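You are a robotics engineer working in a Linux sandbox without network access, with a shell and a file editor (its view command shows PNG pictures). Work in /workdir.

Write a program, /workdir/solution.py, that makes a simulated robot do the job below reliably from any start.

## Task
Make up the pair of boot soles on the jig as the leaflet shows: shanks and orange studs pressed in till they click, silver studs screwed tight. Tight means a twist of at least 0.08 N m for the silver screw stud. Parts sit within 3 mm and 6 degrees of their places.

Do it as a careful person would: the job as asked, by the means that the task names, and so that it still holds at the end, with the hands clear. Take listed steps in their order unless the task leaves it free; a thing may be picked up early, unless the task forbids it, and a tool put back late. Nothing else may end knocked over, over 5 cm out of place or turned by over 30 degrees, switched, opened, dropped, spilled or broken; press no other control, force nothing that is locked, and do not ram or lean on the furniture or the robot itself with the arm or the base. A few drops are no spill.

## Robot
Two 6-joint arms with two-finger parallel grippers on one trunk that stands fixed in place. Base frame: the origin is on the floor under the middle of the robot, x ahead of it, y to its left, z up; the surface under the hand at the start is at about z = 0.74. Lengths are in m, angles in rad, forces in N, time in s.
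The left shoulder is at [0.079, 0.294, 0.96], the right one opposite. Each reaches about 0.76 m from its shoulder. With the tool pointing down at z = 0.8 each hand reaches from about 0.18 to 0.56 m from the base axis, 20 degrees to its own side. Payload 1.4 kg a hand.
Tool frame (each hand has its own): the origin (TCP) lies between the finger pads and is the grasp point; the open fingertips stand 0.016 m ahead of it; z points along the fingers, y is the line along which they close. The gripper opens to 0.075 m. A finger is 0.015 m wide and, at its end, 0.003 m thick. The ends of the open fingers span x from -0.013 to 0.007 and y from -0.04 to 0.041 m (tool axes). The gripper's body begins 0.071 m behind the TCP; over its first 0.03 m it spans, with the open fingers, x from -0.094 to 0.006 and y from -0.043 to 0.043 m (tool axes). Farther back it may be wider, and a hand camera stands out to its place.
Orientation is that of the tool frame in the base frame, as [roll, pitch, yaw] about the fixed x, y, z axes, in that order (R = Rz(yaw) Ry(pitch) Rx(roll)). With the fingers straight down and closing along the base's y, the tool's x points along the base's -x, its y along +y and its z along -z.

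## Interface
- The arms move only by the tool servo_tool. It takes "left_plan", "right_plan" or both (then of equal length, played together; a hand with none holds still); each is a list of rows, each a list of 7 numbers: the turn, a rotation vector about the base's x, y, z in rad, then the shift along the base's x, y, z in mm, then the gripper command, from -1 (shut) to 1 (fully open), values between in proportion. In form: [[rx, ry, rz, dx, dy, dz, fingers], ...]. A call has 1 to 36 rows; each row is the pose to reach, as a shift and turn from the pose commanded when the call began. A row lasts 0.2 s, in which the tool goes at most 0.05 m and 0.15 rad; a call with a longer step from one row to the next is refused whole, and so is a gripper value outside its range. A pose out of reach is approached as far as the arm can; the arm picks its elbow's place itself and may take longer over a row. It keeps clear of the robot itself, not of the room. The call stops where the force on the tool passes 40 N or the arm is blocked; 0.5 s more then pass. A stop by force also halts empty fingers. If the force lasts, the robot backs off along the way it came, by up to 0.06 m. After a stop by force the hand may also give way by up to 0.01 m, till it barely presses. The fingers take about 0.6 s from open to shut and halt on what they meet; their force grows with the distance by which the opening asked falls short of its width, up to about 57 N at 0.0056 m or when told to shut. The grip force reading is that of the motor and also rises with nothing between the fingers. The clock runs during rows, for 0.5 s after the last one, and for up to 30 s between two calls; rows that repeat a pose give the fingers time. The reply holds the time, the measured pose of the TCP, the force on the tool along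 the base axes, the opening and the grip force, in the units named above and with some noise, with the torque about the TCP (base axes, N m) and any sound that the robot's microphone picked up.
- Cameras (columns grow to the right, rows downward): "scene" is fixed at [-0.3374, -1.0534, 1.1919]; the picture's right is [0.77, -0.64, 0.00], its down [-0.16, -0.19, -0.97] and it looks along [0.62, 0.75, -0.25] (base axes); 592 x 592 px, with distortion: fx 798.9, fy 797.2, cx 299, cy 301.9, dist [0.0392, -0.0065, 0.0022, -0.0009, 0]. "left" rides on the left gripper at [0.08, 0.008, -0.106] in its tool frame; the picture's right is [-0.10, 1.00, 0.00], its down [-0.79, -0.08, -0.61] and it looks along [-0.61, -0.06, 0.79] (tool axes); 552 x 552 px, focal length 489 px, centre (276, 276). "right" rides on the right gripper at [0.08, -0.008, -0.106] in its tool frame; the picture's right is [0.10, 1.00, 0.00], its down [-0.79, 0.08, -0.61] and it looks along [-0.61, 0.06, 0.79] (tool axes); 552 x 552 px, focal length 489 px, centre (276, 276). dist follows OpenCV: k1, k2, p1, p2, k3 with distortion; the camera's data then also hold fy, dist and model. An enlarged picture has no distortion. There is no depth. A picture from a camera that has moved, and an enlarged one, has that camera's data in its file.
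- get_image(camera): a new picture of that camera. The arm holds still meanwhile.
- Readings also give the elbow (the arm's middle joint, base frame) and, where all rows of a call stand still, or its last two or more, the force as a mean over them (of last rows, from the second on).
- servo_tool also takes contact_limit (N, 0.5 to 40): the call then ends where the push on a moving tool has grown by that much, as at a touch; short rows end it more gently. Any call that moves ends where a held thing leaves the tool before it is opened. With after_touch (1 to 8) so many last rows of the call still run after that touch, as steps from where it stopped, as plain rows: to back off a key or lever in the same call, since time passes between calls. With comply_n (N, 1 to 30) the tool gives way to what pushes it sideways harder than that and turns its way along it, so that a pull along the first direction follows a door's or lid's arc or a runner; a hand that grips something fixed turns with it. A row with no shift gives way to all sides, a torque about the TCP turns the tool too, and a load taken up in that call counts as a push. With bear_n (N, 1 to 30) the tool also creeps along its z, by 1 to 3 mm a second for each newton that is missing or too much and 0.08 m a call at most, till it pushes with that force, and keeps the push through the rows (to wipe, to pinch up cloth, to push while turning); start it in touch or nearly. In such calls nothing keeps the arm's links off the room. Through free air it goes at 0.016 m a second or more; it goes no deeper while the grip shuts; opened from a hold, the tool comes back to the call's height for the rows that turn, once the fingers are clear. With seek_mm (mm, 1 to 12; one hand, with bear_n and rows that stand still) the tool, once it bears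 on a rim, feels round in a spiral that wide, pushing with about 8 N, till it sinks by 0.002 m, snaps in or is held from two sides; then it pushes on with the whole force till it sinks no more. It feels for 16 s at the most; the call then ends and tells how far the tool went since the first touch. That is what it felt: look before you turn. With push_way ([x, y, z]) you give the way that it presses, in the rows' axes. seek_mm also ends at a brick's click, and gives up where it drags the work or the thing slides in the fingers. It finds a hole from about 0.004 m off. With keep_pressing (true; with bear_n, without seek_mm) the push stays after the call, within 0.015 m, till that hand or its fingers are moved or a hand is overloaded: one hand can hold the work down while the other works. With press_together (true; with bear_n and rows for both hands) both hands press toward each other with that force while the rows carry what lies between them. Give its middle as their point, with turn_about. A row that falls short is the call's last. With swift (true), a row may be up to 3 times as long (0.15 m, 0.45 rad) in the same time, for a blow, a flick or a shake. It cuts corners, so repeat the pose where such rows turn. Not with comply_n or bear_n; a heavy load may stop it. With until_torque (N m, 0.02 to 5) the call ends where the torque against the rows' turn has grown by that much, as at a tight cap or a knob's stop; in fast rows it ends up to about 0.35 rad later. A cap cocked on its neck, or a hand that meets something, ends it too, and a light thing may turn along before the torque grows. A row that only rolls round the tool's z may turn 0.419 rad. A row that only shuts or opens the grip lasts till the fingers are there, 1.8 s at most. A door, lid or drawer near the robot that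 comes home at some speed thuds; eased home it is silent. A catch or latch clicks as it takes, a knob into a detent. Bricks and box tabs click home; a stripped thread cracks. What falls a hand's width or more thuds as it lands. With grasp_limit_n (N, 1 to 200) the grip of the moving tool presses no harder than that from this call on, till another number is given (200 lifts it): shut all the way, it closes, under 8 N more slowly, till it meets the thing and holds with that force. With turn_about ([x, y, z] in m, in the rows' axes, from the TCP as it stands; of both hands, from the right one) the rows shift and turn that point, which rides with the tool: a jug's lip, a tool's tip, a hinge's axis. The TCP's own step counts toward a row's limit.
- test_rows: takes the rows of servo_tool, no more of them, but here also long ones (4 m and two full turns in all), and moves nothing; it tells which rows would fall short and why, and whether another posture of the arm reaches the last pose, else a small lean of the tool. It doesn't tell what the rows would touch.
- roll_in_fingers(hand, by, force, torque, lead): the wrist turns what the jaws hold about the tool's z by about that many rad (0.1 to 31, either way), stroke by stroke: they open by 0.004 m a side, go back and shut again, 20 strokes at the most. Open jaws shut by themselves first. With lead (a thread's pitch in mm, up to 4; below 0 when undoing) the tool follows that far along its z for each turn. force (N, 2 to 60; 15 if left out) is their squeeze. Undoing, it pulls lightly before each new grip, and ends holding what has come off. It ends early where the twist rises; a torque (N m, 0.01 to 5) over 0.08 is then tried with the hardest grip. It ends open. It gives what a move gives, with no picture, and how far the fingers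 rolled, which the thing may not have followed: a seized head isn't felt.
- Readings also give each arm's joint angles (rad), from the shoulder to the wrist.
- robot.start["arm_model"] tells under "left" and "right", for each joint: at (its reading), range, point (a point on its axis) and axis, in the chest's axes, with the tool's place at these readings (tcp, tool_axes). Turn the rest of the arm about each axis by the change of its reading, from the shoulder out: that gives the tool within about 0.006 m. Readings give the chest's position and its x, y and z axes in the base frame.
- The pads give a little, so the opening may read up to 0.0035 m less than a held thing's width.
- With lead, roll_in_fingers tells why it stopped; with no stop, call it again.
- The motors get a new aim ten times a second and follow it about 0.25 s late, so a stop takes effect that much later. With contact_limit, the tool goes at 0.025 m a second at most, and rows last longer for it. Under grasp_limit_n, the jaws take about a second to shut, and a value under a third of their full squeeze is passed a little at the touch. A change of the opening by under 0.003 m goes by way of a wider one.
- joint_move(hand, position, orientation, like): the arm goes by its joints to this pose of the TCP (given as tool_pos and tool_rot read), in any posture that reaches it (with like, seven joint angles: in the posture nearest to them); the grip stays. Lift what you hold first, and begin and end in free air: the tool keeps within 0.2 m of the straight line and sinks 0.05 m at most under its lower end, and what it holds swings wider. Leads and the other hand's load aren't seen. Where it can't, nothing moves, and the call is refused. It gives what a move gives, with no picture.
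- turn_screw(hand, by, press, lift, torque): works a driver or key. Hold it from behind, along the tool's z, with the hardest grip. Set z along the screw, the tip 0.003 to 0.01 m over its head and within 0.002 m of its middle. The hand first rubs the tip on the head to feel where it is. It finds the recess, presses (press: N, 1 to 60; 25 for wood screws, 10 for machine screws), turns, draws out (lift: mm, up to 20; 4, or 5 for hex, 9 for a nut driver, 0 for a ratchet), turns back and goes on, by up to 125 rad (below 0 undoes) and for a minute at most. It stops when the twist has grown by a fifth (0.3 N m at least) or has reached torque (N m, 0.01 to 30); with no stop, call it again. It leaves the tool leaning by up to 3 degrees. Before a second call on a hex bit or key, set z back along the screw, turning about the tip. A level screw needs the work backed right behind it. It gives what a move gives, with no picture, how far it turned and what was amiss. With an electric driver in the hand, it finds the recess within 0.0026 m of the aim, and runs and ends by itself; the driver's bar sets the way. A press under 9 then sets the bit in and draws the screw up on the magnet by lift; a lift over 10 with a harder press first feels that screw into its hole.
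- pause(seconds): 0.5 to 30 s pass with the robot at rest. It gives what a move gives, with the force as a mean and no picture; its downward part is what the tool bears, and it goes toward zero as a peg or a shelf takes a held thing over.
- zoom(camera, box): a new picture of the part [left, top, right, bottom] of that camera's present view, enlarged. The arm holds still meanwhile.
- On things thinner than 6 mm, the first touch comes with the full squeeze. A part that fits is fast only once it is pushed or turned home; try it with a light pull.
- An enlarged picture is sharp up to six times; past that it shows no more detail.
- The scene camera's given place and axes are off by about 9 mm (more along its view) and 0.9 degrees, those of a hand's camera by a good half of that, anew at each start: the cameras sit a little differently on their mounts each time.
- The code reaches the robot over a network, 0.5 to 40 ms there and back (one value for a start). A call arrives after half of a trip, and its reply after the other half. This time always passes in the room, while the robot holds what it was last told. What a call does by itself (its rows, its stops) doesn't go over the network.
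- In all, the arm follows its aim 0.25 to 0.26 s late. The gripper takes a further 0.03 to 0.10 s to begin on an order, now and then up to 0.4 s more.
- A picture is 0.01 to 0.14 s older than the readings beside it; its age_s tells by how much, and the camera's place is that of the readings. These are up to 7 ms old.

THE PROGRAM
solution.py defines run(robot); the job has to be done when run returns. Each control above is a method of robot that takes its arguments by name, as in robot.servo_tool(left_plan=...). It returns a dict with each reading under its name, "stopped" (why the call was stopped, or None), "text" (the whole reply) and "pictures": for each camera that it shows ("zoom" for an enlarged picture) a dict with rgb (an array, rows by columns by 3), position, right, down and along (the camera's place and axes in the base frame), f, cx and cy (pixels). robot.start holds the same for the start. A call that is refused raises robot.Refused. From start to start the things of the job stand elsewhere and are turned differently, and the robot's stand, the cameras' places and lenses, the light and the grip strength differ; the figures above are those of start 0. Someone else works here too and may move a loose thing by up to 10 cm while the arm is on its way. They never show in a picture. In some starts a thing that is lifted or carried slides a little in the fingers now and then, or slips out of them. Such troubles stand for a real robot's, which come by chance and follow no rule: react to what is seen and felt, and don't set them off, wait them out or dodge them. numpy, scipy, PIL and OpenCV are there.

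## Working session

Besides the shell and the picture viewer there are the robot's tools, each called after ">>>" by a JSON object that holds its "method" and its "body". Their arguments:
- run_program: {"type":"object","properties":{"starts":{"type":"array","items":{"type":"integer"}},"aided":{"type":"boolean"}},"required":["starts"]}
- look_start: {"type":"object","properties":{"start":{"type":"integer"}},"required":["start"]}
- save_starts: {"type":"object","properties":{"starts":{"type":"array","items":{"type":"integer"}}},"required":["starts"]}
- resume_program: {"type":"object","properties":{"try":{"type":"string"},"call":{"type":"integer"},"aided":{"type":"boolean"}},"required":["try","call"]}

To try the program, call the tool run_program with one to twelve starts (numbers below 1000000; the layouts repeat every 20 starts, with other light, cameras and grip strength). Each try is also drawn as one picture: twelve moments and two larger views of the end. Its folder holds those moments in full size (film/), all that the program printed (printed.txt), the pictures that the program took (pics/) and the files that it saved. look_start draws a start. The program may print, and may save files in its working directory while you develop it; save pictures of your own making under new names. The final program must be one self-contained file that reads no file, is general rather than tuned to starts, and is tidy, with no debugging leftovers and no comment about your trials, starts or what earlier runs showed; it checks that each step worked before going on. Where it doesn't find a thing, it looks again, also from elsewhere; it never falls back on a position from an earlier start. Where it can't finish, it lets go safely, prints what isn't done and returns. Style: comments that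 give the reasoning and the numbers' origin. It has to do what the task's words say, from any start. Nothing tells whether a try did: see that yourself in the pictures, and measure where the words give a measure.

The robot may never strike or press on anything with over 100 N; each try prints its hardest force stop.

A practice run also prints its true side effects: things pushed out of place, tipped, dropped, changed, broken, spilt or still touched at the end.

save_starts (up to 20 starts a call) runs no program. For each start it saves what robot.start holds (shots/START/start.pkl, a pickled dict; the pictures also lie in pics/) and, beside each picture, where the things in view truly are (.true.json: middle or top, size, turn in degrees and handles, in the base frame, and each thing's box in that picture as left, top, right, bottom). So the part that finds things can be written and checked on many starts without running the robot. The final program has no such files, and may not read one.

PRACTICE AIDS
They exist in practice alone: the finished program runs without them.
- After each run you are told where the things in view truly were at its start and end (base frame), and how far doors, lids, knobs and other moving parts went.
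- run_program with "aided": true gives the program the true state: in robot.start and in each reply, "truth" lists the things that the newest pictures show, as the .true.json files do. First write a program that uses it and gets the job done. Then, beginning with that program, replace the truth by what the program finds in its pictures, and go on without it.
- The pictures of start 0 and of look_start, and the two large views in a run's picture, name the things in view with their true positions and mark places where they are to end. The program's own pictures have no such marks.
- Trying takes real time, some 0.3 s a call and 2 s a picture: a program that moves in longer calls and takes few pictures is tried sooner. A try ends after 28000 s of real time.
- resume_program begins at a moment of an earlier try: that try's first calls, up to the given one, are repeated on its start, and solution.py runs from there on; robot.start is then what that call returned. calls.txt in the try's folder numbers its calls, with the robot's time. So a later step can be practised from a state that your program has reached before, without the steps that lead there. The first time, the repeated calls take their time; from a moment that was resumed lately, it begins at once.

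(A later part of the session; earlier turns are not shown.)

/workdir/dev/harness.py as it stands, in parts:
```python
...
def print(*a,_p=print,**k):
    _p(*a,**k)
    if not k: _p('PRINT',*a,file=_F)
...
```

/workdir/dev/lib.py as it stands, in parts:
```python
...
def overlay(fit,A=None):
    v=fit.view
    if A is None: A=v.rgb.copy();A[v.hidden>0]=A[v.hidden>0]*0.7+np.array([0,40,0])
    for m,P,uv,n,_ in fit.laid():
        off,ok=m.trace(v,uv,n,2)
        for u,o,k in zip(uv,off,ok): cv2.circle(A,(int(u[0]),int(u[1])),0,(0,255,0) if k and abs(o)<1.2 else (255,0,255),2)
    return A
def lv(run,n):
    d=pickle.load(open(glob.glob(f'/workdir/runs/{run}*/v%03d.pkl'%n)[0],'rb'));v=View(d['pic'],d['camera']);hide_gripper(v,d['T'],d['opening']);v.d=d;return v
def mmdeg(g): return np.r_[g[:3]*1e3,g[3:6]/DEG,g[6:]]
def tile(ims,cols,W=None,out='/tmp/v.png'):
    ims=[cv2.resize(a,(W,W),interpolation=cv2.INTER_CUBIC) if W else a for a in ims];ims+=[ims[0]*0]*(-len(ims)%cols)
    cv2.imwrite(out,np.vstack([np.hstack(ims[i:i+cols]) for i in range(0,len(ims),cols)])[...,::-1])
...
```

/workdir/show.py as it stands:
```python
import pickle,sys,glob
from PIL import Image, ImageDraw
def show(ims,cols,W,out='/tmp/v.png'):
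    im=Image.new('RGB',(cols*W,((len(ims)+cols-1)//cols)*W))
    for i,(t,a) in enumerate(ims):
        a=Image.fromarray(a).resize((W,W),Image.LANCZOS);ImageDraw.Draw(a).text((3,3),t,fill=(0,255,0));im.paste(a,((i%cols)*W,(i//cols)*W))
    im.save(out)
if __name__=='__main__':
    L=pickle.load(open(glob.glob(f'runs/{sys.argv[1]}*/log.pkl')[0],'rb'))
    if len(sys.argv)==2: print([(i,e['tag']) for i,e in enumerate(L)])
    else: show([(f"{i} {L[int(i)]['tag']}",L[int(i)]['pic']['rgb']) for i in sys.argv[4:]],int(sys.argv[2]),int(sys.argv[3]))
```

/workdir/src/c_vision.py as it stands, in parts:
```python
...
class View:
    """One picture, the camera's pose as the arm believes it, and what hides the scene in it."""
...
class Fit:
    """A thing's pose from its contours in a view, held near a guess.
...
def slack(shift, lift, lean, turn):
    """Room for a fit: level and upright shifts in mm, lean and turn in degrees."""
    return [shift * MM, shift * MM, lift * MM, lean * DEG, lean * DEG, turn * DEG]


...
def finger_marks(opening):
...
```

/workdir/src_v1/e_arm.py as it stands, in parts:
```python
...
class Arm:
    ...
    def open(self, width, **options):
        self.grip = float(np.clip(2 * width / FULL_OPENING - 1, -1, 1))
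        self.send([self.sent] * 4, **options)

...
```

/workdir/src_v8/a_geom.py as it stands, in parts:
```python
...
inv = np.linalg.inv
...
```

```bash
cd /workdir; sed -n 1,290p src/f_work.py
```

```text
# ---------------------------------------------------------------- the work

def persist(step, tries=8):
    """Repeats a step that runs into trouble; each try begins by looking again."""
    for left in reversed(range(tries)):
        try:
            return step()
        except Trouble as trouble:
            if not left:
                raise
            print(f"Trying again: {trouble}.")


class Worker:
    """One arm, which makes up the sole on its side, and what it has found out.

    `fitted`, shared by both, lists what is on the jig as (part, seat in the jig's frame)."""

    # Where to aim at each try to get pegs into holes, in mm along and across the camera's line of
    # sight, which tells depth worst. The chamfers catch within 1.6 mm.
    AIMS = [(0, 0), (-1.6, 0), (1.6, 0), (-3.2, 0), (3.2, 0), (0, 1.3), (0, -1.3)]

    def __init__(self, robot, side, fitted):
        self.arm, self.side, self.sign, self.fitted = Arm(robot, side), side, SIDES[side], fitted
        self.sole = SOLES[side]
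        self.jig = self.tray = None
        self.loose = []                     # (part, pose) of what was last seen lying about
        self.mistakes = 0                   # how often the part now wanted was not where it seemed
        self.part = self.held = None        # what is in the hand, and its pose in the tool's frame
        self.felt = False                   # whether its distance from the camera is known by touch
        self.fast = False                   # whether it has been put in, so that it must not be lifted
        self.parked = False

    def park(self):
        if not self.parked:
            self.arm.go(hand_pose(np.array([0.3, self.sign * 0.36, TABLE_Z + 0.2]), 0, 0))
        self.parked = True

    # ---- finding things

    def search(self, what, spot, first):
        """Looks down at the bench from one place after another, until spot(view) finds the thing."""
        places = [(x, self.sign * y) for x in (0.43, 0.33, 0.53) for y in (0.3, 0.4, 0.18, 0.06, -0.04)]
        for x, y in [first] + sorted(places, key=lambda p: norm(np.subtract(p, first))):
            self.arm.go(hand_pose(np.array([x, y, TABLE_Z + 0.16]), 0, 15 * DEG * (x > 0.5)), FULL_OPENING)
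            found = spot(self.arm.look())
            if found is not None:
                return found
        raise Trouble(f"the {self.side} hand did not find the {what}")

    def jig_marks(self, sides):
        """What shows of the jig on these sides: the printed outline, or the sole that covers it.
        Until both soles are on, the plate's edges count as well."""
        seated = [side for side in sides if any(part is SOLES[side] for part, _ in self.fitted)]
        bare = [print_marks(side) for side in sides if side not in seated]
        bare += [plate_sides()] if bare else []
        return lambda view, T: bare + [m.placed(sole_seat(side)) for side in seated
                                       for m in SOLES[side].marks(view, T @ sole_seat(side))]

    def survey(self):
        """Finds the sole and the jig, and from several views of them the errors of camera and arm."""
        arm, s, sightings, mounts = self.arm, self.sign, [], []

        def keep(thing, z, fit):
            """Returns the thing's pose in the light of all sightings so far."""
            seen = inv(fit.view.camera) @ fit.T
            sightings.append((thing, z, arm.q, seen @ pose(MIDDLE)))
            mounts.extend(m for m in [arm.find_mount(fit.view)] if m is not None)
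            if mounts:
                arm.mount = nudged(arm.mount, np.median([gap(arm.mount, m) for m in mounts], axis=0))
            arm.calibrate(sightings)
            return arm.T @ arm.mount @ seen

        def look_again(T, marks, point, heading, tilt):
            arm.go(hand_pose(at(T, np.array(point) * MM), yaw_of(T) + heading * DEG, tilt * DEG))
            view = arm.look()
            fits = (Fit(view, marks, T, slack(8, 8, 2, 2), MIDDLE, search) for search in (40, 80))
            return next((fit for fit in fits if good(fit, 100, 0.7)), None)

        # Someone may shift the sole between two looks, so each sighting of it stands alone.
        top = BOARD_Z + SOLE_THICK
        self.tray = keep("sole", top, self.search(self.sole.name, self.sole.sight, (0.42, s * 0.4)))
        fit = look_again(self.tray, self.sole.marks, (40, 0, 50), 0, 42)
        self.loose = [(self.sole, keep("sole again", top, fit))] if fit else []
        self.jig = keep("jig", JIG_Z, self.search("jig", sight_jig, (0.41, s * 0.04)))
        for place in ((0, s * 50, 100), -s * 85, 15), ((100, s * 50, 75), -s * 25, 43):
            fit = look_again(self.jig, self.jig_marks(SIDES), *place)
            if fit is None:
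                raise Trouble(f"the {self.side} hand lost sight of the jig")
            self.jig = keep("jig", JIG_Z, fit)
        if not mounts:
            raise Trouble(f"the {self.side} camera did not make out its fingers")

        # A held sole hides its pins and most of the print. So the jig is measured now, with the
        # empty hand, in the very posture in which the sole will be brought.
        seat = raised(self.jig @ sole_seat(self.side), HEEL_PIN)
        arm.go(arm.over(self.grip_at(seat @ self.sole.waist, self.tilt_for(self.sole, sole_seat(self.side))), 8 * MM))
        fit = Fit(arm.look(), self.jig_marks(SIDES), self.jig, slack(3, 2, 0.7, 1), MIDDLE, 20)
        if not good(fit, 60, 0.7):
            raise Trouble(f"the {self.side} hand did not see the jig from close by")
        self.jig = fit.T

    def locate(self, part):
        """The nearest loose part of this kind; looks for it if none is known."""
        def known():
            return min((T for kind, T in self.loose if kind is part), key=lambda T: T[0, 3], default=None)

        def spot(view):
            kinds = [part] if part is self.sole else [BAR, SHANK, ORANGE, SILVER]
            self.loose = [(kind, T) for kind in kinds for T in kind.find(view)
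                          if not (kind.pegged and self.on_jig(T))]
            return known()
        if known() is not None:
            return known()
        # The small parts stand in line some 130 mm inward of where the sole lay. After a mistake
        # the look comes from a little to the side, so that the fingers hide something else.
        first = at(self.tray, [-50 * MM, 0 if part is self.sole else -self.sign * 130 * MM, 0])[:2]
        aside = [(0, 0), (0.05, 0), (0, 0.05), (0, -0.05)][self.mistakes % 4]
        return self.search(part.name, spot, first + aside)

    def on_jig(self, T):
        x, y, _ = at(inv(self.jig), T[:3, 3]) - MIDDLE
        return max(abs(x), abs(y)) < 0.14       # the plate, and 10 mm or more round it

    # ---- taking

    @staticmethod
    def grip_at(waist, tilt, skew=0.0, roll=0.0, opening=0.0):
        """The tool's pose with the lower fingertip 1.6 mm over a part's waist."""
        tilt = min(tilt + np.arcsin(waist[2, 0]), 48 * DEG)
        point = waist[:3, 3] + UP * (1.6 * MM + abs(np.sin(roll)) * opening / 2)
        corner = CORNER * [min(1, tilt / (45 * DEG)) ** 2, 1, 1]       # upright fingers take it in their middle
        return hand_pose(point + UP * (CORNER - corner)[0] * np.sin(tilt), yaw_of(waist) + skew, tilt, roll, corner)

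    def tilt_for(self, part, seat):
        """The least lean of the fingers with which the arm reaches this seat. Beyond 47 degrees
        the camera would come down on the parts behind."""
        waist = raised(self.jig @ seat @ part.waist, part.pins[0][1])
        for tilt in np.arange(part.least_tilt, 48, 2) * DEG:
            if self.arm.reaches(self.grip_at(waist, tilt)):
                break
        return tilt

    @staticmethod
    def opening_for(part, skew, roll):
        """9 mm to spare on each side; less when the fingers lean sideways, as one then stands high."""
        return min(FULL_OPENING, (part.width + 25 * MM * abs(np.sin(skew))) / np.cos(skew) + (12 if roll else 18) * MM
                   + FULL_OPENING * (part.width > 0.04))

    def crowding(self, part, T, shift, skew, others):
        """How many points of the others' outlines are met by the open fingers, or by the part as they turn it."""
        waist = T @ part.waist @ pose([-shift, 0, 0])
        met = np.zeros(len(others), bool)
        for turn in np.linspace(0, skew, 5)[1:]:
            x, y, _ = at(inv(waist @ pose(R=rot(UP * turn))), others).T
            met |= (abs(x - shift) < np.ptp(part.body[:, 0]) / 2 + 2 * MM) & (abs(y) < part.width / 2 + 2 * MM)
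        # Up to a stud's height, a leaning finger is 40 mm long and 5 mm thick.
        met |= (abs(x + 8 * MM) < 20 * MM) & (abs(y) < self.opening_for(part, skew, 0) / 2 + 5 * MM)
        return met.sum()

    def plan_grip(self, part, T, tilt):
        """The turn by which to take a part, how far short of its waist, and the tilt, skew and roll of
        the fingers: within reach, near the tilt asked, and with the other parts out of the way."""
        arm, options = self.arm, []
        others = np.vstack([np.zeros((0, 3))] + [at(P, kind.footprint()) for kind, P in self.loose if P is not T])
        places = np.array([P[:3, 3] - T[:3, 3] for _, P in self.loose if P is not T]).reshape(-1, 3)
        for turn in np.arange(0, 2 * np.pi - 1e-6, part.period):
            turned = T @ pose(R=rot(UP * turn))
            off = wrap(yaw_of(turned @ part.waist) - arm.bearing(turned @ part.waist))
            if abs(off) > 150 * DEG:
                continue
            way = -np.sign(off) * DEG
            in_line = np.clip(1 - abs(places @ turned[:3, 1]) / (16 * MM), 0, 1).sum()      # these spoil the view
            for shift, skew in product(part.shifts, part.skews):
                cost = (abs(off) / DEG / 10 + 5 * in_line + shift + skew
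                        + 30 * self.crowding(part, turned, shift * MM, skew * way, others))
                options += [(cost + more + 3 * roll, turn, shift * MM, tilt + more * DEG, skew * way, roll * way)
                            for more, roll in product(range(0, max(1, 45 - int(tilt / DEG)), 2), part.rolls)]
        for _, turn, shift, *grip in sorted(options):
            if arm.reaches(self.grip_at(T @ pose(R=rot(UP * turn)) @ part.waist @ pose([-shift, 0, 0]), *grip)):
                return turn, shift, grip
        raise Trouble(f"the {part.name} lies out of the {self.side} hand's reach")

    def see_loose(self, part, guess, room):
        view = self.arm.look()
        fit = Fit(view, part.marks, guess, room, part.middle, 30)
        # Glare can wipe out half of a long outline, but what is left is still plenty.
        if (good(fit, 30, 0.5) or good(fit, 45, 0.33)) and norm(gap(guess, fit.T)[:3]) < 15 * MM:
            return fit.T
        # The bar may only lie higher or lower than it seemed, which shows best from close by.
        near = [(BAR, T) for T in BAR.find(view)] if part is BAR else []
        self.loose, self.mistakes = self.loose + near if near else [], self.mistakes + 1
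        raise Trouble(f"the {part.name} is no longer where it was seen")

    def take(self, part, tilt):
        arm = self.arm
        T = self.locate(part)
        turn, shift, grip = self.plan_grip(part, T, tilt)
        self.loose = [(kind, P) for kind, P in self.loose if P is not T]
        opening = self.opening_for(part, *grip[1:])
        T, waist = T @ pose(R=rot(UP * turn)), part.waist @ pose([-shift, 0, 0])

        def tool():
            return self.grip_at(T @ waist, *grip, opening)

        arm.go(arm.over(tool(), 22 * MM), opening)
        if part.settled(T) is T:        # it seems to be propped up on something; only a close look tells
            T = self.see_loose(part, T, slack(4, 4, 3, 2))
        propped = part.settled(T) is T
        T = self.see_loose(part, part.settled(T), slack(2, 1.2, 0.3, 2))
        arm.land(raised(tool(), 1.5 * MM))
        T = self.see_loose(part, T, slack(2, 1, 0.3, 2))
        if part is not self.sole and not propped:
            # The camera sees a small part at a grazing angle, so its distance hangs on the height
            # of the ground. A light touch with the fingertips tells that height. The touch also
            # takes up play in the joints, so the place across the fingers is kept from before it.
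            arm.press(arm.fingertips(), 2)
            touched = self.see_loose(part, raised(T, arm.fingertips()[2] - T[2, 3]), slack(3, 0.2, 0.3, 2))
            across = rot(UP * heading_of(arm.T))[:, 1]
            T = pose(across * (gap(touched, T)[:3] @ across)) @ touched
        arm.settle(tool())
        # Fingers that close askew ride up on a part, the more so away from its middle. Where that
        # would leave a poor grip they only turn it, for the next try.
        askew = abs(grip[1]) > (7 if shift else 31) * DEG
        arm.jaws(part.width + 8 * MM if askew else 0)
        width, arm.clicked = arm.opening, False
        if askew or abs(width - part.width) > 4 * MM:
            arm.jaws(opening)
            self.loose = []
            raise Trouble(f"the {part.name} lay askew" if askew else
                          f"the fingers closed to {width / MM:.0f} mm on the {part.name}")
        # The closing fingers centre the part and square it up, but leave its pitch.
        T = T @ waist
        T = inv(arm.T) @ flat(*T[:3, 3], heading_of(arm.T)) @ pose(R=rot([0, -np.arcsin(T[2, 0]) * propped, 0]))
        T[1, 3] = 0
        self.part, self.held, self.mistakes = part, T @ inv(waist), 0

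    # ---- putting

    def carried(self):
        return self.arm.T @ self.held

    def sight(self):
        """The direction from the camera to the held part."""
        way = self.carried()[:3, 3] - (self.arm.T @ self.arm.mount)[:3, 3]
        return way / norm(way)

    def see_held(self, view, floor):
        """Measures how the part sits in the fingers; what is below `floor` is in a hole."""
        arm, part, guess = self.arm, self.part, self.carried()

        def measure(T, shift, pitch, search):
            # Between the pads it can slide and pitch, but hardly anything else.
            room = np.r_[np.array([1, 0.5, 1]) * shift * MM, np.array([1.2, 1, 1.2]) * pitch * DEG]
            return Fit(view, lambda *seen: part.marks(*seen, floor), T, room, part.waist[:3, 3], search)
        fit = measure(guess, 1.2, part.pitch, 4)
        # It may have slid, most likely lengthways. A new place must fit clearly better.
        length = np.ptp(part.body[:, 0])
        for slide, pitch, search in [(0, part.pitch, 16), (0, 5, 32), (0, 5, 56)] + [
                (k * length / 16, 5, 32) for k in (1, -1, 2, -2)]:
            if not good(fit, 20, part.sure):
                moved = measure(measure(guess @ pose([slide, 0, 0]), 5, pitch, search).T, 3.5, pitch, 4)
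                fit = moved if good(moved, 1.3 * fit.count, 0.9 * part.sure) else fit
        if not good(fit, 12, 0.35):
            raise Trouble(f"the {part.name} does not show in the fingers as it should")
        # A small part's size tells its distance to some 3 mm only. Unless it has plainly slid,
        # the distance is kept from the grip, or as it was felt.
        shift, sight = fit.T[:3, 3] - guess[:3, 3], self.sight()
        slid = norm(np.cross(shift, sight)) > 1.5 * MM
        keep = (part.pegged or self.felt) and not (slid and abs(shift @ sight) > 4 * MM)
        self.held = inv(arm.T) @ pose(-sight * (shift @ sight) * keep) @ fit.T
        self.felt &= not slid

    def see_jig(self, view, jig, room):
        sides = [self.side] if self.part.pegged else SIDES
        for kind, seat in self.fitted:
            if kind not in [SOLES[side] for side in sides]:
                kind.hide(view, jig @ seat)
        fit = Fit(view, self.jig_marks(sides), jig, room, MIDDLE, 20 if room[0] > 1.5 * MM else 8)
        for search in (24, 56):         # play in the wrist can tip the whole view by some degrees
            if not good(fit, 25, 0.7):
                wide = Fit(view, self.jig_marks(sides), jig, slack(search / 6, search / 12, 1, 1), MIDDLE, search)
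                fit = wide if good(wide, 1.3 * fit.count, 0.45) else fit
        if not good(fit, 25, 0.33):     # under the light, a sole's near edge is blue on the same blue
            raise Trouble(f"the {self.side} hand does not see where the {self.part.name} goes")
        return fit.T

    def see_work(self, jig, near=True, sunk=False):
        """Measures the part in the hand and the jig in one picture; returns the jig. A small part
        that may have `sunk` in is not measured: the rings and studs behind it would spoil that."""
```

```bash
cd /workdir; sed -n 290,530p src/f_work.py; cat src/g_run.py
```

```text
        that may have `sunk` in is not measured: the rings and studs behind it would spoil that."""
        view = self.arm.look()
        if self.arm.opening < self.part.width - 4 * MM:
            raise Trouble(f"the {self.part.name} slipped out of the fingers")
        if not (sunk and self.part.pegged):
            self.see_held(view, (jig @ sole_seat(self.side))[2, 3])
        self.part.hide(view, self.carried())
        if self.part is self.sole:      # too little shows to tell more than the play in the first joint
            return self.see_jig(view, self.jig, np.array([0.5 * MM, 1.5 * MM, 0.4 * MM, *[0.2 * DEG] * 3]))
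        return self.see_jig(view, jig, slack(1.5, 0.3, 0.2, 0.5) if near else slack(3, 2, 1, 1))

    def misses(self, seat):
        """How far each of the held part's pegs or holes is from its place."""
        points = np.array([point for point, _ in self.part.pins])
        return at(self.carried(), points) - at(seat, points)

    def hover(self, seat, aside):
        """The tool's pose with the held part 2 mm short of meeting its seat. The press that
        follows draws the hand inward by a third of that."""
        aside = aside + self.arm.outward(seat) * 0.7 * MM
        return pose(aside) @ raised(seat, self.part.pins[0][1] + 2 * MM) @ inv(self.held)

    def feel(self, jig, seat, beside):
        """Sets the held part down beside its place, where its height is known. Along the line of
        sight that gives its distance: to 0.25 mm in height, against 1.5 mm from the grip."""
        arm = self.arm
        for _ in range(4):
            arm.land(self.hover(jig @ seat, beside))
            arm.press(self.carried()[:3, 3], 2)
            jig = self.see_work(jig, near=False)
            misses, sight = self.misses(jig @ seat), self.sight()
            if norm(misses[:, :2], axis=1).min() > 2.8 * MM:        # else it may have slipped into the hole
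                short = self.part.pins[0][1] - misses[:, 2].min()
                farther = short * sight[2] / (sight[2] ** 2 + (0.25 / 1.5) ** 2)
                self.held, self.felt = inv(arm.T) @ pose(sight * farther) @ self.carried(), True
                break
        return jig

    def enter(self, seat):
        """Brings the held part down until its pegs are in their holes, or its holes on their pins.
        Returns the jig as last seen.

        A peg that has missed sticks where it stands, so each new try begins with a lift."""
        arm, part, jig = self.arm, self.part, self.jig
        (lead, first), *rest = part.pins
        later = [(point, height) for point, height in rest if height < first]
        lead = lead if later else np.mean([point for point, _ in part.pins], 0)

        def is_in(mouth, jig):
            """Plainly below the mouth; or so near the hole's axis that it could not rest on the rim."""
            misses = self.misses(jig @ seat) - UP * (mouth - part.entered)
            return misses[:, 2].max() < 0 or norm(misses + UP * part.entered, axis=1).max() < 1.6 * MM

        beside = rot(UP * arm.bearing(jig @ seat)) @ [-1, self.sign, 0] * (3.8 if part.pegged else 5.3) * MM
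        arm.go(arm.over(self.hover(jig @ seat, beside * (part is not self.sole)), 10 * MM))
        jig, self.felt = self.see_work(jig, near=False), False
        for aim in self.AIMS:
            if not self.felt and part is not self.sole:
                jig = self.feel(jig, seat, beside)
            aside = rot(UP * heading_of(arm.T)) @ [*aim, 0] * MM * (0.35 if part is self.sole else 1)
            for _ in range(4):
                arm.land(self.hover(jig @ seat, aside))
                jig = self.see_work(jig)
                if norm(gap(arm.T, self.hover(jig @ seat, aside))[:2]) < 0.8 * MM:
                    break
            arm.press(at(self.carried(), lead), 2, stir=1.5)
            if not arm.clicked and not is_in(first, self.see_work(jig, sunk=True)):
                continue
            for point, mouth in later:      # gently: pushed so far from the grip, a sole pivots in the fingers
                arm.creep(raised(jig @ seat, mouth - 5 * MM) @ inv(self.held))
                arm.press(at(self.carried(), point), 0, stir=1)
            if all(is_in(mouth, self.see_work(jig)) for _, mouth in later):
                return jig
        raise Trouble(f"the {part.name} did not find its place")

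    def proud(self, jig, seat, sunk=False):
        """How high the held part stands over its seat. Its pegs are in their holes, so it must
        be where the line of sight passes over them."""
        miss, sight = self.misses(self.see_work(jig, False, sunk) @ seat).mean(0), self.sight()
        return miss[2] - sight[2] * (miss[:2] @ sight[:2]) / (sight[:2] @ sight[:2])

    def let_go(self):
        self.arm.jaws(self.part.width + 12 * MM)
        self.part, self.held, self.fast = None, None, False

    def bring(self, part, seat, start):
        """Takes a part, enters it and begins with start(jig), as often as need be. Returns the jig."""
        def once():
            if self.part and self.arm.opening < part.width - 4 * MM:
                self.part, self.loose = None, []
            if self.part is None:
                self.take(part, self.tilt_for(part, seat))
            jig = self.enter(seat)
            start(jig)
            self.fast = True
            return jig
        return persist(once)

    # ---- the leaflet's steps

    def lay(self, part, seat):
        """A sole or the bar: onto the pins, and down until it rests."""
        def lower(jig):
            for _ in range(3):
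                self.arm.creep(raised(jig @ seat, -3 * MM) @ inv(self.held))
                jig = self.see_work(jig)
                if self.misses(jig @ seat)[:, 2].max() < 1.5 * MM:
                    return
            raise Trouble(f"the {part.name} sticks on its pins")
        self.bring(part, seat, lower)
        self.let_go()

    def push(self, point):
        """Harder and harder until it clicks, which takes about 5 N. Returns whether it did.
        It eases off to 2 N only: below that the arm rises, and some 2 N pull a stud out again."""
        arm = self.arm
        for force in (5, 7.5, 10):
            if arm.clicked or arm.press(point, force):
                break
        arm.press(point, 2)
        return arm.clicked

    def press_in(self, part, seat):
        """A shank or an orange stud."""
        arm = self.arm

        def push_held(jig):
            if not self.push(self.carried()[:3, 3]) and self.proud(jig, seat, sunk=True) > 3 * MM:
                raise Trouble(f"the {part.name} did not go in")
        top = at(self.bring(part, seat, push_held) @ seat, UP * part.body[:, 2].max())
        self.let_go()

        def push_on_top():
            """Freed from the grip it stands straight in its holes, and the shut fingers press it home."""
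            above = hand_pose(top + UP * 2 * MM, heading_of(arm.T), self.tilt_for(part, seat), held=CORNER)
            arm.go(arm.over(above, 10 * MM), 0)
            arm.settle(above)
            if not self.push(top):
                raise Trouble(f"the {part.name} did not click")
        if not arm.clicked:
            persist(push_on_top, 3)

    def screw_in(self, part, seat):
        """A silver stud: half turns with a light grip, then a measured twist."""
        arm, strokes = self.arm, iter(range(1, 20))
        grip = lead = None

        def start_of(jig, stroke):
            return raised(jig @ seat, max(0, THREAD_LENGTH - stroke * THREAD_PITCH / 2)) @ inv(grip)

        def half_turn(jig, stroke):
            """Commanded poses, clockwise, 7.5 degrees apart."""
            return [pose(lead) @ arm.aim(about((jig @ seat)[:3, 3], -UP * a) @ start_of(jig, stroke))
                    for a in np.linspace(0, np.pi, 25)]

        def start_thread(jig):
            """With a third of the push that entered it. A light pull then tells whether it may be let go:
            in free air that lifts the hand by over 3 mm."""
            nonlocal grip, lead
            grip, lead = self.held, arm.lead[:3] + gap(arm.rest, arm.sent)[:3] / 3
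            arm.send(half_turn(jig, 0)[1:], until_torque=0.15)
            arm.rest, height = arm.sent, arm.T[2, 3]
            arm.press(self.carried()[:3, 3], -2)
            if arm.T[2, 3] > height + 2.5 * MM:
                raise Trouble(f"the thread of the {part.name} did not take")
            arm.press(self.carried()[:3, 3], 0)

        def turn_home():
            nonlocal lead
            for stroke in strokes:
                start, path = start_of(jig, stroke), half_turn(jig, stroke)
                turned = wrap(heading_of(start) - heading_of(arm.T) - np.pi / 2) + np.pi / 2
                arm.set_jaws(26 * MM)       # clear of the hexagon's corners
                arm.send([arm.sent] + path[int(np.clip(turned / np.pi * 24, 0, 24)):0:-3] + path[:1] * 2, swift=True)
                lead = np.clip(lead + 0.6 * gap(arm.T, start)[:3], -4 * MM, 4 * MM)
                arm.jaws(part.width - 3 * MM)
                if arm.opening < part.width - 2 * MM:
                    raise Trouble(f"the {part.name} is no longer between the fingers")
                # A swift stroke would overshoot the stop, so the one that may reach it is slow.
                path, swift = half_turn(jig, stroke), (stroke + 1) * THREAD_PITCH / 2 < THREAD_LENGTH
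                stopped = arm.send(path[3::3] if swift else path[1:], until_torque=0.15, swift=swift)
                # Tight too early, it may be jammed rather than home; then its height has to tell.
                if stopped and self.tighten((jig @ seat)[:3, 3]) and (not swift or self.proud(jig, seat) < 1.5 * MM):
                    return
            raise Trouble(f"the {part.name} did not get tight")
        jig = self.bring(part, seat, start_thread)
        persist(turn_home, 3)
        self.let_go()

    def tighten(self, axis):
        """Winds up the wrist by some 0.1 N m a step. As much again of the reading may be its own
        friction, so a reading of 0.25 leaves well over the 0.08 N m that is asked."""
        arm = self.arm
        for _ in range(10):
            arm.send([about(axis, -UP * 0.012) @ arm.sent] * 2)
            if arm.twist() > 0.25:
                arm.send([arm.read] * 2)
                return True
        return False

    def seat_on_sole(self, xy, yaw):
        """A seat in the jig's frame; yaw(bearing) gives the heading of the fingers there."""
        seat = sole_seat(self.side) @ pose(on_sole(self.side, xy))
        return seat @ pose(R=rot(UP * yaw(self.arm.bearing(self.jig @ seat) - yaw_of(self.jig))))

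    def steps(self, kind):
        """For each part of this kind: how it is put in, the part, and its seat in the jig's frame."""
        if kind == "sole":
            return [(self.lay, self.sole, sole_seat(self.side))]
        if kind == "clamp bar":
            return [(self.lay, BAR, flat(0, 0, SOLE_THICK, -self.sign * np.pi / 2))]
        if kind == "shank":
            return [(self.press_in, SHANK, self.seat_on_sole(np.mean(SHANK_HOLES, 0), lambda b: 0))]
        if kind == "orange studs":
            return [(self.press_in, ORANGE, self.seat_on_sole(xy, lambda b: b)) for xy in ORANGE_HOLES]
        return [(self.screw_in, SILVER, self.seat_on_sole(xy, lambda b: b + np.pi / 2)) for xy in SILVER_HOLES]

    def finds(self, part):
        try:
            return self.locate(part) is not None
        except Trouble:
            return False

    def withdraw(self):
        """Lays what is still in the hand on the board, where the sole lay, and stands aside."""
        if self.part and not self.fast:
            x, y, _ = at(self.tray, MIDDLE - self.part.middle)
            height = BOARD_Z + self.part.top + PEG_LENGTH * self.part.pegged
            self.arm.go(flat(x, y, height, yaw_of(self.tray)) @ inv(self.held))
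        if self.part:
            self.let_go()
        self.park()


# The leaflet's order. No side is named for the clamp bar: it is laid by the arm that finds it.
ORDER = [("sole", "right"), ("sole", "left"), ("clamp bar", None), ("shank", "right"), ("shank", "left"),
         ("orange studs", "left"), ("orange studs", "right"), ("silver studs", "right"), ("silver studs", "left")]


def run(robot):
    fitted, todo = [], list(ORDER)
    workers = {side: Worker(robot, side, fitted) for side in SIDES}

    def use(side):
        """The arms share the space over the jig, so the other one stands aside."""
        workers["left" if side == "right" else "right"].park()
        workers[side].parked = False
        return workers[side]

    try:
        for side in SIDES:
            persist(lambda: use(side).survey())
        while todo:
            kind, side = todo[0]
            worker = use(side or ("right" if use("right").finds(BAR) else "left"))
            for put, part, seat in worker.steps(kind):
                put(part, seat)
                fitted.append((part, seat))
            todo.pop(0)
        print("Both soles are made up.")
    except Trouble as trouble:
        print(f"Stopped, because {trouble}. Not done or not finished:",
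              ", ".join(f"{side or 'the'} {kind}" for kind, side in todo))
    for worker in sorted(workers.values(), key=lambda w: w.parked):
        try:
            persist(worker.withdraw, 2)
        except Trouble as trouble:
            print(f"The {worker.side} hand could not stand aside, because {trouble}.")
```

```bash
cd /workdir; cat dev/lib.py; cat dev/harness.py; cat dev/real.py dev/plan.py; cat sl.sh; ls runs/034_start75 | head -80
```

```text
import glob,pickle,sys,json
sys.path.append('/workdir')
for _f in sorted(glob.glob('/workdir/src/[a-y]_*.py')): exec(compile(open(_f).read(),_f,'exec'))
from show import show
np.set_printoptions(precision=3,suppress=True,linewidth=200)
def log(n): return pickle.load(open(glob.glob(f'/workdir/runs/{n}*/log.pkl')[0],'rb'))
def shot(s): return pickle.load(open(f'/workdir/shots/{s}/start.pkl','rb'))
def camT(p):
    u,_,vt=np.linalg.svd(np.array([p['right'],p['down'],p['along']]).T);return pose(p['position'],u@vt)
def rd(r,h): return pose(r[h+'_tool_pos'],Rotation.from_euler('xyz',r[h+'_tool_rot']).as_matrix())
def overlay(fit,A=None):
    v=fit.view
    if A is None: A=v.rgb.copy();A[v.hidden>0]=A[v.hidden>0]*0.7+np.array([0,40,0])
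    for m,P,uv,n,_ in fit.laid():
        off,ok=m.trace(v,uv,n,2)
        for u,o,k in zip(uv,off,ok): cv2.circle(A,(int(u[0]),int(u[1])),0,(0,255,0) if k and abs(o)<1.2 else (255,0,255),2)
    return A
def lv(run,n):
    d=pickle.load(open(glob.glob(f'/workdir/runs/{run}*/v%03d.pkl'%n)[0],'rb'));v=View(d['pic'],d['camera']);hide_gripper(v,d['T'],d['opening']);v.d=d;return v
def mmdeg(g): return np.r_[g[:3]*1e3,g[3:6]/DEG,g[6:]]
def tile(ims,cols,W=None,out='/tmp/v.png'):
    ims=[cv2.resize(a,(W,W),interpolation=cv2.INTER_CUBIC) if W else a for a in ims];ims+=[ims[0]*0]*(-len(ims)%cols)
    cv2.imwrite(out,np.vstack([np.hstack(ims[i:i+cols]) for i in range(0,len(ims),cols)])[...,::-1])
def closeup(fit,half=50,k=5,P=None):
    v=fit.view;c=v.project(fit.T,np.zeros((1,3)) if P is None else P)[0];x,y=int(c[0])-half,int(c[1])-half
    A=cv2.warpAffine(v.rgb,np.array([[k,0,-x*k+(k-1)/2],[0,k,-y*k+(k-1)/2]],float),(2*half*k,)*2,flags=cv2.INTER_CUBIC)
    for m,P,uv,n,_ in fit.laid():
        off,ok=m.trace(v,uv,n,2)
        for u,o,kk in zip(uv,off,ok): cv2.circle(A,(int((u[0]-x)*k),int((u[1]-y)*k)),1,(0,255,0) if kk and abs(o)<1.2 else (255,0,255),-1)
    return A

# ======================= development harness =======================
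import pickle as _pk, os as _os, time as _tm, sys as _sys, traceback as _tb
np.set_printoptions(precision=1,suppress=True,linewidth=220,formatter={'float':lambda x:'%.1f'%x})
_F=open('dev.txt','w',buffering=1)
def LOG(*a): print(*a,file=_F)
def mmdeg(g): return np.r_[g[:3]*1e3,g[3:6]/DEG,g[6:]]
class Rob:
    def __init__(s,r,n=0): s.r=r;s.n=n;s.pics=0;s.start=r.start;s.Refused=r.Refused;s.truth=r.start.get('truth')
    def __getattr__(s,k):
        f=getattr(s.r,k)
        def g(**kw):
            s.n+=1;t0=_tm.time();out=f(**kw)
            if 'truth' in out: s.truth=out['truth']
            if 'pictures' in out and out['pictures']: s.pics+=1
            fr=_sys._getframe(1);st=[]
            while fr and len(st)<4:
                if fr.f_code.co_name[0] not in '_<' and fr.f_code.co_name not in('play','see'): st.append(fr.f_code.co_name)
                fr=fr.f_back
            h='left' if 'left_plan' in kw or kw.get('hand')=='left' or kw.get('camera')=='left' else 'right'
            opt={a:b for a,b in kw.items() if not a.endswith('_plan')}
            if k in('get_image','zoom'): LOG(f'#{s.n} pic {s.pics} {h}',st[1:3],'%.1fs'%(_tm.time()-t0));return out
            known=('mean force','stops so far','_tool_','_ft_','_grip','_joint a','_elbow','chest','truth','text','pictures','time_s','stopped','joints allow')
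            extra={a:b for a,b in out.items() if not any(x in a for x in known)}
            rows=kw.get(h+'_plan')
            LOG(f'#{s.n} t={out.get("time_s")} {k if k!="servo_tool" else ""} {h}',"<".join(st[1:]),opt or '',(len(rows),np.array(rows[-1][3:6])) if rows else '','->',np.array(out[h+'_tool_pos'])*1e3,'F',out[h+'_ft_force'],'M',out[h+'_ft_torque'],'w',out[h+'_grip_width'],out[h+'_gripper_force'],out['stopped'] or '',extra or '','%.1fs'%(_tm.time()-t0))
            odd=[l for l in out['text'].split('\n') if not any(l.startswith(p) for p in('left_','right_','time_s','chest','left joints','right joints','truth'))]
            if odd: LOG('   TEXT',odd)
            return out
        return g
ROB=None
_fit0=Fit.__init__;_ov={}
def _fit(self,view,marks,guess,*a,**k):
    _fit0(self,view,marks,guess,*a,**k)
    who=_sys._getframe(1).f_code.co_name
    if who=='find_mount': LOG('   mount',round(self.share,2),mmdeg(self.x));return
    LOG('   fit',who,'share %.2f n %d'%(self.share,self.count),'x',mmdeg(self.x),'doubt',mmdeg(self.doubt[:6]),'T',self.T[:3,3]*1e3,rotvec(self.T[:3,:3])/DEG)
    if _ov.get('n')!=ROB.pics: _ov.update(n=ROB.pics,A=cv2.resize(view.rgb,None,fx=2,fy=2,interpolation=cv2.INTER_CUBIC))
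    A=_ov['A']
    for m,P,uv,n,_ in self.laid():
        off,ok=m.trace(view,uv,n,2)
        for u,o,kk in zip(uv,off,ok): cv2.circle(A,(int(u[0]*2),int(u[1]*2)),0,(0,255,0) if kk and abs(o)<1.2 else (255,0,255),2)
    cv2.imwrite('o%03d.jpg'%ROB.pics,A[...,::-1],[1,85])
Fit.__init__=_fit
_look0=Arm.look
def _look(self,*a,**k):
    v=_look0(self,*a,**k)
    _pk.dump(dict(pic=v.picture,camera=v.camera,T=self.T,q=self.q,opening=self.opening,side=self.side,truth=ROB.truth),open('v%03d.pkl'%ROB.pics,'wb'))
    return v
Arm.look=_look
_PARTS={p.name:p for p in [BAR,SHANK,ORANGE,SILVER,*SOLES.values()]}
def checkpoint(name,W):
    class P(_pk.Pickler):
        def persistent_id(s,o): return 'rob' if o is ROB else o.name if isinstance(o,Part) else None
    st={k:({a:b for a,b in vars(w).items() if a not in('arm',)},{a:b for a,b in vars(w.arm).items() if a not in('joints','reply')},vars(w.arm.joints)) for k,w in W.items()}
    P(open(f'ck_{ROB.n}.pkl','wb')).dump(st);LOG('CHECKPOINT',name,ROB.n)
def restore(run,n):
    import glob
    class U(_pk.Unpickler):
        def persistent_load(s,i): return ROB if i=='rob' else _PARTS[i]
    out={}
    for k,(w,a,j) in U(open(glob.glob(f'/workdir/runs/{run}*/ck_{n}.pkl')[0],'rb')).load().items():
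        W=Worker.__new__(Worker);W.__dict__.update(w)
        W.arm=Arm.__new__(Arm);W.arm.__dict__.update(a);W.arm.joints=Joints.__new__(Joints);W.arm.joints.__dict__.update(j);out[k]=W
    return out
_miss0=Worker.misses
def _miss(self,seat):
    m=_miss0(self,seat);R=rot(UP*self.arm.bearing(seat));LOG('   MISS',self.part.name,(m@R*1e3).round(1).tolist(),'lean',rotvec(self.carried()[:3,:3]@seat[:3,:3].T)/DEG,'held',self.held[:3,3]*1e3,'tilt %.1f'%(180-lean_of(self.arm.T)/DEG));return m
Worker.misses=_miss
_creep0=Arm.creep
_land0=Arm.land
def _land(self,T):
    m=_land0(self,T);R=rot(UP*self.bearing(self.T));e=gap(T,self.T)
    LOG('   LAND lead',self.lead[:3]@R*1e3,self.lead[3:]/DEG,'off',e[:3]@R*1e3,e[3:]/DEG);return m
_press0=Arm.press
def _press(self,*a,**k):
    T=self.T;out=_press0(self,*a,**k);R=rot(UP*self.bearing(T));e=gap(T,self.T)
    LOG('   PRESS',a[1:],k,'moved',e[:3]@R*1e3,e[3:]/DEG);return out
Arm.press=_press
Arm.land=_land
def print(*a,_p=print,**k):
    _p(*a,**k)
    if not k: _p('PRINT',*a,file=_F)
def _creep(self,*stops,**k):
    w=gap(self.T,stops[-1]);R=rot(UP*self.bearing(self.T));_creep0(self,*stops,**k);e=gap(stops[-1],self.T)
    LOG('   CREEP',_sys._getframe(1).f_code.co_name,'way',w[:3]@R*1e3,w[3:]/DEG,'off',e[:3]@R*1e3,e[3:]/DEG)
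Arm.creep=_creep
_send0=Arm.send;_MV=open('moves.pkl','wb')
def _send(self,poses,**k):
    q0=self.q;c0=self.joints.solve(self.sent,self.q,False)
    out=_send0(self,poses,**k)
    prev=[T for T in poses if not np.allclose(T,poses[-1])]
    c=self.joints.solve(self.sent,self.q,False)
    _pk.dump(dict(n=ROB.n,side=self.side,q0=q0,c0=c0,q=self.q,c=c,cprev=self.joints.solve(prev[-1],self.q,False) if prev else c0,who=[_sys._getframe(i).f_code.co_name for i in(1,2)],rows=len(poses),opening=self.opening,out=out),_MV);_MV.flush()
    return out
Arm.send=_send
def zoomat(side,box): return ROB.zoom(camera=side,box=[int(b) for b in box])
_W={};_init0=Worker.__init__
def _init(self,robot,side,fitted): _init0(self,robot,side,fitted);_W[side]=self
Worker.__init__=_init
class _Stop(Exception): pass
def _wrap(name):
    f=getattr(Worker,name)
    def _g(self,part,seat):
        k=len(self.fitted)+1
        checkpoint('before %d'%k,_W)
        if k>LAST: raise _Stop
        LOG('=====',k,self.side,part.name,_tm.strftime('%H:%M:%S'));return f(self,part,seat)
    setattr(Worker,name,_g)
for _n in('lay','press_in','screw_in'): _wrap(_n)
_survey0=Worker.survey
def _survey(w):
    _survey0(w);LOG('errors',w.arm.errors/DEG,'mount',w.arm.mount[:3,3]*1e3,'jig',w.jig[:3,3]*1e3,rotvec(w.jig[:3,:3])/DEG)
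Worker.survey=_survey
_run0=run
def run(robot):
    global ROB
    ROB=Rob(robot)
    try: _run0(ROB)
    except _Stop: pass

_plan0=Worker.plan_grip
def _plan(self,part,T,tilt):
    out=_plan0(self,part,T,tilt);LOG('   PLAN',part.name,'turn %.0f shift %.0f'%(out[0]/DEG,out[1]/MM),np.array(out[2])/DEG);return out
Worker.plan_grip=_plan
#!/bin/bash
# show the dev log of the newest (or given) run
R=$(ls -d /workdir/runs/${1}* | tail -1); date; echo $R; sed "s/'\(left\|right\)_mean force': \[[^]]*\],\? \?//g; s/{}//; s/<<module>//; s/array//g" $R/dev.txt | cut -c1-${2:-260}
calls.txt
dev.txt
film
film.png
moves.pkl
o001.jpg
o002.jpg
o003.jpg
o004.jpg
o005.jpg
o006.jpg
o007.jpg
o008.jpg
o009.jpg
o010.jpg
o011.jpg
o012.jpg
o013.jpg
o014.jpg
o015.jpg
o016.jpg
o017.jpg
o018.jpg
o019.jpg
o020.jpg
o021.jpg
o022.jpg
o023.jpg
o024.jpg
o025.jpg
o026.jpg
o027.jpg
o028.jpg
o029.jpg
o030.jpg
o031.jpg
o032.jpg
o033.jpg
o034.jpg
o035.jpg
o036.jpg
o037.jpg
o038.jpg
o039.jpg
o040.jpg
pics
printed.txt
solution.py
v001.pkl
v002.pkl
v003.pkl
v004.pkl
v005.pkl
v006.pkl
v007.pkl
v008.pkl
v009.pkl
v010.pkl
v011.pkl
v012.pkl
v013.pkl
v014.pkl
v015.pkl
v016.pkl
v017.pkl
v018.pkl
v019.pkl
v020.pkl
v021.pkl
v022.pkl
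v023.pkl
v024.pkl
v025.pkl
v026.pkl
v027.pkl
v028.pkl
v029.pkl
v030.pkl
v031.pkl
v032.pkl
```

```bash
cd /workdir; ./sl.sh 034_start75 200 | head -70
```

```text
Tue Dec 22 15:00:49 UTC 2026
/workdir/runs/034_start75
#1 t=3.7  right go<park<use  (15, ([-17.9, -260.4, -17.6])) -> [299.6 -362.0 941.5] F [-0.6, 0.1, 0.2] M [0.02, 0.01, 0.01] w 0.0751 0.0   2.2s
#2 t=7.3  left go<search<survey  (15, ([120.7, 251.5, -81.2])) -> [418.9 402.3 902.8] F [-0.3, -0.7, 0.8] M [0.05, 0.0, 0.0] w 0.0749 0.1   2.5s
#3 pic 1 left ['search', 'survey'] 1.9s
   fit sight share 0.98 n 586 x [-7.2 2.9 14.8 -0.1 -0.1 1.8 -0.0 0.3 0.7 -0.3] doubt [0.3 0.1 0.4 0.2 0.1 0.0] T [500.9 351.4 776.2] [-0.1 -0.1 -0.2]
   mount 0.51 [5.7 1.4 -6.6 -0.1 0.1 0.1 0.5]
#4 t=11.5  left go<look_again<survey  (15, ([124.7, -47.3, -74.4])) -> [542.9 353.0 825.7] F [-1.3, 0.1, 0.2] M [0.0, 0.0, -0.05] w 0.0749 0.1   5.2s
#5 pic 2 left ['look_again', 'survey'] 2.0s
   fit <genexpr> share 0.95 n 382 x [-10.7 -5.8 -9.9 -1.2 -0.1 -0.6 -0.0 0.2 0.2 -0.4] doubt [0.3 0.1 0.2 0.1 0.1 0.1] T [495.7 347.7 751.6] [-1.2 -0.1 -0.8]
   mount 0.54 [4.5 0.6 -4.5 -0.0 0.1 0.0 0.6]
#6 t=13.1  left go<search<survey  (4, ([-2.2, -0.1, 22.6])) -> [540.2 352.4 843.3] F [-1.9, -0.7, -1.3] M [0.0, -0.09, 0.02] w 0.0749 0.0   1.2s
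#7 t=17.1  left go<search<survey  (17, ([-136.5, -314.2, 54.1])) -> [406.4 38.6 905.1] F [-0.7, 1.3, -0.2] M [0.0, 0.02, -0.01] w 0.0749 0.1   3.8s
#8 pic 3 left ['search', 'survey'] 1.8s
   fit sight_jig share 0.53 n 54 x [0.5 0.7 11.0 -1.3 -2.6 -2.6 0.1] doubt [1.5 4.1 1.5 2.9 1.7 1.0] T [502.5 9.5 760.2] [-1.2 -2.6 1.4]
   fit sight_jig share 1.00 n 292 x [-0.5 3.3 4.8 -0.8 2.4 -1.5 -0.0 -0.0] doubt [0.1 0.1 0.2 0.2 0.1 0.0] T [501.6 14.3 767.0] [-2.0 -0.2 -0.1]
   mount 0.53 [-0.4 -2.4 3.6 0.1 0.2 -0.1 1.0]
#9 t=22.4  left go<look_again<survey  (21, ([89.7, 30.3, -39.4])) -> [497.5 69.8 865.4] F [0.1, 0.3, 0.6] M [0.0, -0.02, -0.02] w 0.0749 0.0   3.6s
#10 pic 4 left ['look_again', 'survey'] 3.5s
   fit <genexpr> share 0.93 n 239 x [16.3 9.5 3.2 -0.6 -0.4 -0.2 -0.0 -0.0 -0.6] doubt [0.1 0.2 0.3 0.1 0.1 0.1] T [515.2 28.6 754.6] [-0.6 -0.2 0.6]
   mount 0.55 [4.1 0.3 -3.8 -0.0 0.1 0.0 0.7]
#11 t=26.9  left go<look_again<survey  (18, ([116.1, 14.0, -31.7])) -> [610.5 83.8 832.1] F [-2.1, 2.2, 0.4] M [0.0, 0.04, -0.03] w 0.0749 0.1   2.8s
#12 pic 5 left ['look_again', 'survey'] 1.8s
   fit <genexpr> share 0.93 n 141 x [-15.9 -9.4 0.9 -0.9 -1.2 0.2 -0.0 -0.0 -0.4] doubt [0.4 0.3 0.3 0.1 0.2 0.2] T [493.7 16.3 752.2] [-1.0 -1.1 1.3]
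   mount 0.55 [2.5 -0.7 -1.1 0.0 0.2 -0.0 0.8]
PRINT Trying again: the left camera did not make out its fingers.
#13 t=31.4  left go<search<survey  (18, ([-193.9, 321.4, 80.9])) -> [417.7 404.3 913.9] F [-1.0, 0.2, 1.1] M [0.01, 0.0, -0.01] w 0.0749 0.1   3.6s
#14 pic 6 left ['search', 'survey'] 3.1s
   fit sight share 0.97 n 616 x [0.3 0.8 1.1 0.4 0.3 0.1 -0.0 0.3 0.7 -0.3] doubt [0.3 0.1 0.4 0.2 0.1 0.0] T [500.4 346.4 762.9] [0.4 0.3 -1.9]
   mount 0.5 [5.7 1.4 -6.7 -0.1 0.1 0.1 0.5]
#15 t=35.5  left go<look_again<survey  (15, ([127.1, -50.9, -86.6])) -> [543.4 353.9 825.4] F [-1.7, 0.2, 1.3] M [0.0, 0.02, -0.01] w 0.0749 0.0   2.5s
#16 pic 7 left ['look_again', 'survey'] 1.6s
   fit <genexpr> share 0.95 n 382 x [-10.8 -6.5 -10.1 -1.3 -0.2 -0.8 -0.0 0.2 0.3 -0.4] doubt [0.3 0.1 0.2 0.1 0.1 0.1] T [495.8 347.2 751.3] [-1.3 -0.2 -1.0]
   mount 0.52 [3.1 -0.2 -2.3 0.0 0.2 0.0 0.7]
#17 t=37.1  left go<search<survey  (4, ([-2.0, 0.3, 22.4])) -> [541.6 353.7 843.0] F [-3.2, -0.1, -1.5] M [0.02, -0.06, 0.07] w 0.0749 0.1   1.2s
#18 t=41.1  left go<search<survey  (17, ([-136.4, -316.0, 52.7])) -> [406.4 37.3 904.6] F [-0.7, 0.3, 0.3] M [-0.02, 0.04, 0.0] w 0.0749 0.1   4.5s
#19 pic 8 left ['search', 'survey'] 1.6s
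   fit sight_jig share 0.51 n 51 x [-2.2 -6.2 13.0 -1.9 -2.4 0.9 0.1] doubt [2.1 4.4 1.8 3.0 1.8 1.1] T [501.8 11.0 762.5] [-1.9 -2.4 0.9]
   fit sight_jig share 0.99 n 288 x [-0.4 2.4 4.7 -0.2 2.1 -1.3 -0.0 -0.0] doubt [0.1 0.1 0.2 0.2 0.1 0.0] T [501.2 14.8 768.8] [-2.1 -0.3 -0.4]
   mount 0.54 [0.3 -1.9 2.2 0.1 0.2 -0.0 1.1]
#20 t=46.4  left go<look_again<survey  (21, ([89.2, 31.2, -37.9])) -> [496.6 71.7 865.7] F [-1.8, 1.6, -0.7] M [-0.01, 0.01, -0.01] w 0.0749 0.0   3.9s
#21 pic 9 left ['look_again', 'survey'] 1.8s
   fit <genexpr> share 0.94 n 238 x [16.5 9.4 3.5 -0.7 -0.3 -0.1 -0.0 -0.0 -0.6] doubt [0.1 0.2 0.3 0.1 0.1 0.1] T [514.8 28.5 755.0] [-0.6 -0.1 0.5]
   mount 0.57 [6.9 2.2 -8.9 -0.2 0.1 0.2 0.5]
#22 t=50.9  left go<look_again<survey  (18, ([116.7, 13.6, -31.4])) -> [611.0 83.8 833.1] F [-2.6, 0.2, 0.5] M [-0.01, 0.02, -0.06] w 0.0749 0.0   3.3s
#23 pic 10 left ['look_again', 'survey'] 1.0s
   fit <genexpr> share 0.95 n 144 x [-16.6 -8.5 0.4 -0.7 -1.3 0.2 -0.0 -0.0 -0.4] doubt [0.4 0.3 0.3 0.1 0.2 0.1] T [492.4 17.2 751.7] [-0.8 -1.2 1.2]
   mount 0.54 [2.6 -0.6 -1.3 0.0 0.1 -0.0 0.8]
PRINT Trying again: the left camera did not make out its fingers.
#24 t=55.5  left go<search<survey  (18, ([-194.1, 322.5, 80.8])) -> [417.7 405.4 914.7] F [-0.4, 0.9, 1.1] M [0.02, 0.02, -0.03] w 0.0749 0.0   3.3s
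#25 pic 11 left ['search', 'survey'] 2.1s
   fit sight share 0.97 n 612 x [-0.3 -0.3 0.9 0.3 0.4 0.1 -0.0 0.3 0.6 -0.3] doubt [0.3 0.1 0.4 0.2 0.1 0.0] T [499.7 345.4 762.7] [0.3 0.4 -1.9]
   mount 0.51 [5.7 1.3 -6.6 -0.1 0.1 0.1 0.6]
#26 t=59.5  left go<look_again<survey  (14, ([126.7, -51.6, -86.9])) -> [543.8 355.3 826.7] F [-1.1, 0.4, 0.8] M [0.01, 0.01, -0.02] w 0.0749 0.0   2.7s
#27 pic 12 left ['look_again', 'survey'] 0.9s
   fit <genexpr> share 0.95 n 380 x [-11.0 -6.5 -9.9 -1.3 -0.2 -0.9 -0.0 0.1 0.3 -0.4] doubt [0.3 0.1 0.2 0.1 0.1 0.1] T [496.0 347.3 751.5] [-1.3 -0.2 -1.1]
   mount 0.56 [6.2 1.8 -7.9 -0.2 0.1 0.2 0.7]
#28 t=61.1  left go<search<survey  (4, ([-1.7, 1.7, 24.0])) -> [540.9 355.6 844.0] F [-4.3, -1.2, -0.2] M [0.0, -0.05, 0.0] w 0.0749 0.1   1.2s
#29 t=65.1  left go<search<survey  (17, ([-137.2, -317.1, 51.5])) -> [406.4 38.1 904.7] F [-0.6, 0.5, -0.3] M [-0.02, 0.06, 0.02] w 0.0749 0.0   3.7s
#30 pic 13 left ['search', 'survey'] 1.0s
   fit sight_jig share 0.31 n 45 x [-1.2 2.1 0.1 -2.7 2.3 0.5 -0.0] doubt [4.7 4.0 11.2 2.5 2.8 1.0] T [502.8 19.7 753.7] [-2.7 2.3 0.5]
   fit sight_jig share 1.00 n 288 x [-2.1 -6.9 17.3 0.6 -2.6 -1.0 -0.0 -0.0] doubt [0.2 0.1 0.2 0.2 0.1 0.0] T [501.5 14.3 769.0] [-2.1 -0.3 -0.4]
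   mount 0.52 [-0.5 -2.4 3.9 0.1 0.2 -0.1 1.0]
#31 t=70.5  left go<look_again<survey  (21, ([89.4, 30.8, -37.9])) -> [496.2 70.7 866.8] F [-1.0, -0.2, 0.3] M [0.05, 0.01, -0.03] w 0.0749 0.0   3.9s
#32 pic 14 left ['look_again', 'survey'] 2.0s
   fit <genexpr> share 0.94 n 240 x [16.4 9.4 3.7 -0.6 -0.3 -0.2 -0.0 -0.0 -0.5] doubt [0.1 0.2 0.3 0.1 0.1 0.1] T [514.8 28.4 755.1] [-0.6 -0.1 0.5]
   mount 0.56 [4.8 0.7 -4.7 0.0 0.1 -0.1 0.5]
#33 t=75.2  left go<look_again<survey  (18, ([116.9, 13.6, -31.1])) -> [612.9 82.8 833.2] F [-3.3, 1.5, 0.5] M [-0.03, -0.02, -0.01] w 0.0749 0.1   3.3s
#34 pic 15 left ['look_again', 'survey'] 0.9s
   fit <genexpr> share 0.97 n 142 x [-16.4 -8.4 0.1 -0.8 -1.2 0.1 -0.0 -0.0 -0.3] doubt [0.4 0.3 0.3 0.1 0.2 0.1] T [492.4 17.7 751.5] [-0.9 -1.0 1.1]
```

```bash
cd /workdir; cat > /tmp/m1.py <<'E'
exec(open('dev/lib.py').read())
ims=[]
for n in (1,3,5):
    v=lv('034_start75',n);d=v.d
    mount=inv(d['T'])@d['camera']
    bare=View(v.picture,mount);marks=finger_marks(d['opening'])
    fit=Fit(bare,lambda *_:[marks],np.eye(4),slack(6,8,.35,.35),mount[:3,3],search=48)
    print(fit.share,mmdeg(fit.x),mount[:3,3]*1e3)
    ims.append(overlay(fit))
tile(ims,3,700)
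E
python3 /tmp/m1.py
```

```text
0.5094339622641509 [ 5.711  1.358 -6.622 -0.085  0.097  0.085  0.546] [  79.095    7.438 -106.56 ]
0.5267857142857143 [-0.394 -2.358  3.63   0.139  0.234 -0.083  1.046] [  79.095    7.438 -106.56 ]
0.5545454545454546 [ 2.458 -0.72  -1.086  0.036  0.157 -0.042  0.824] [  79.095    7.438 -106.56 ]
```

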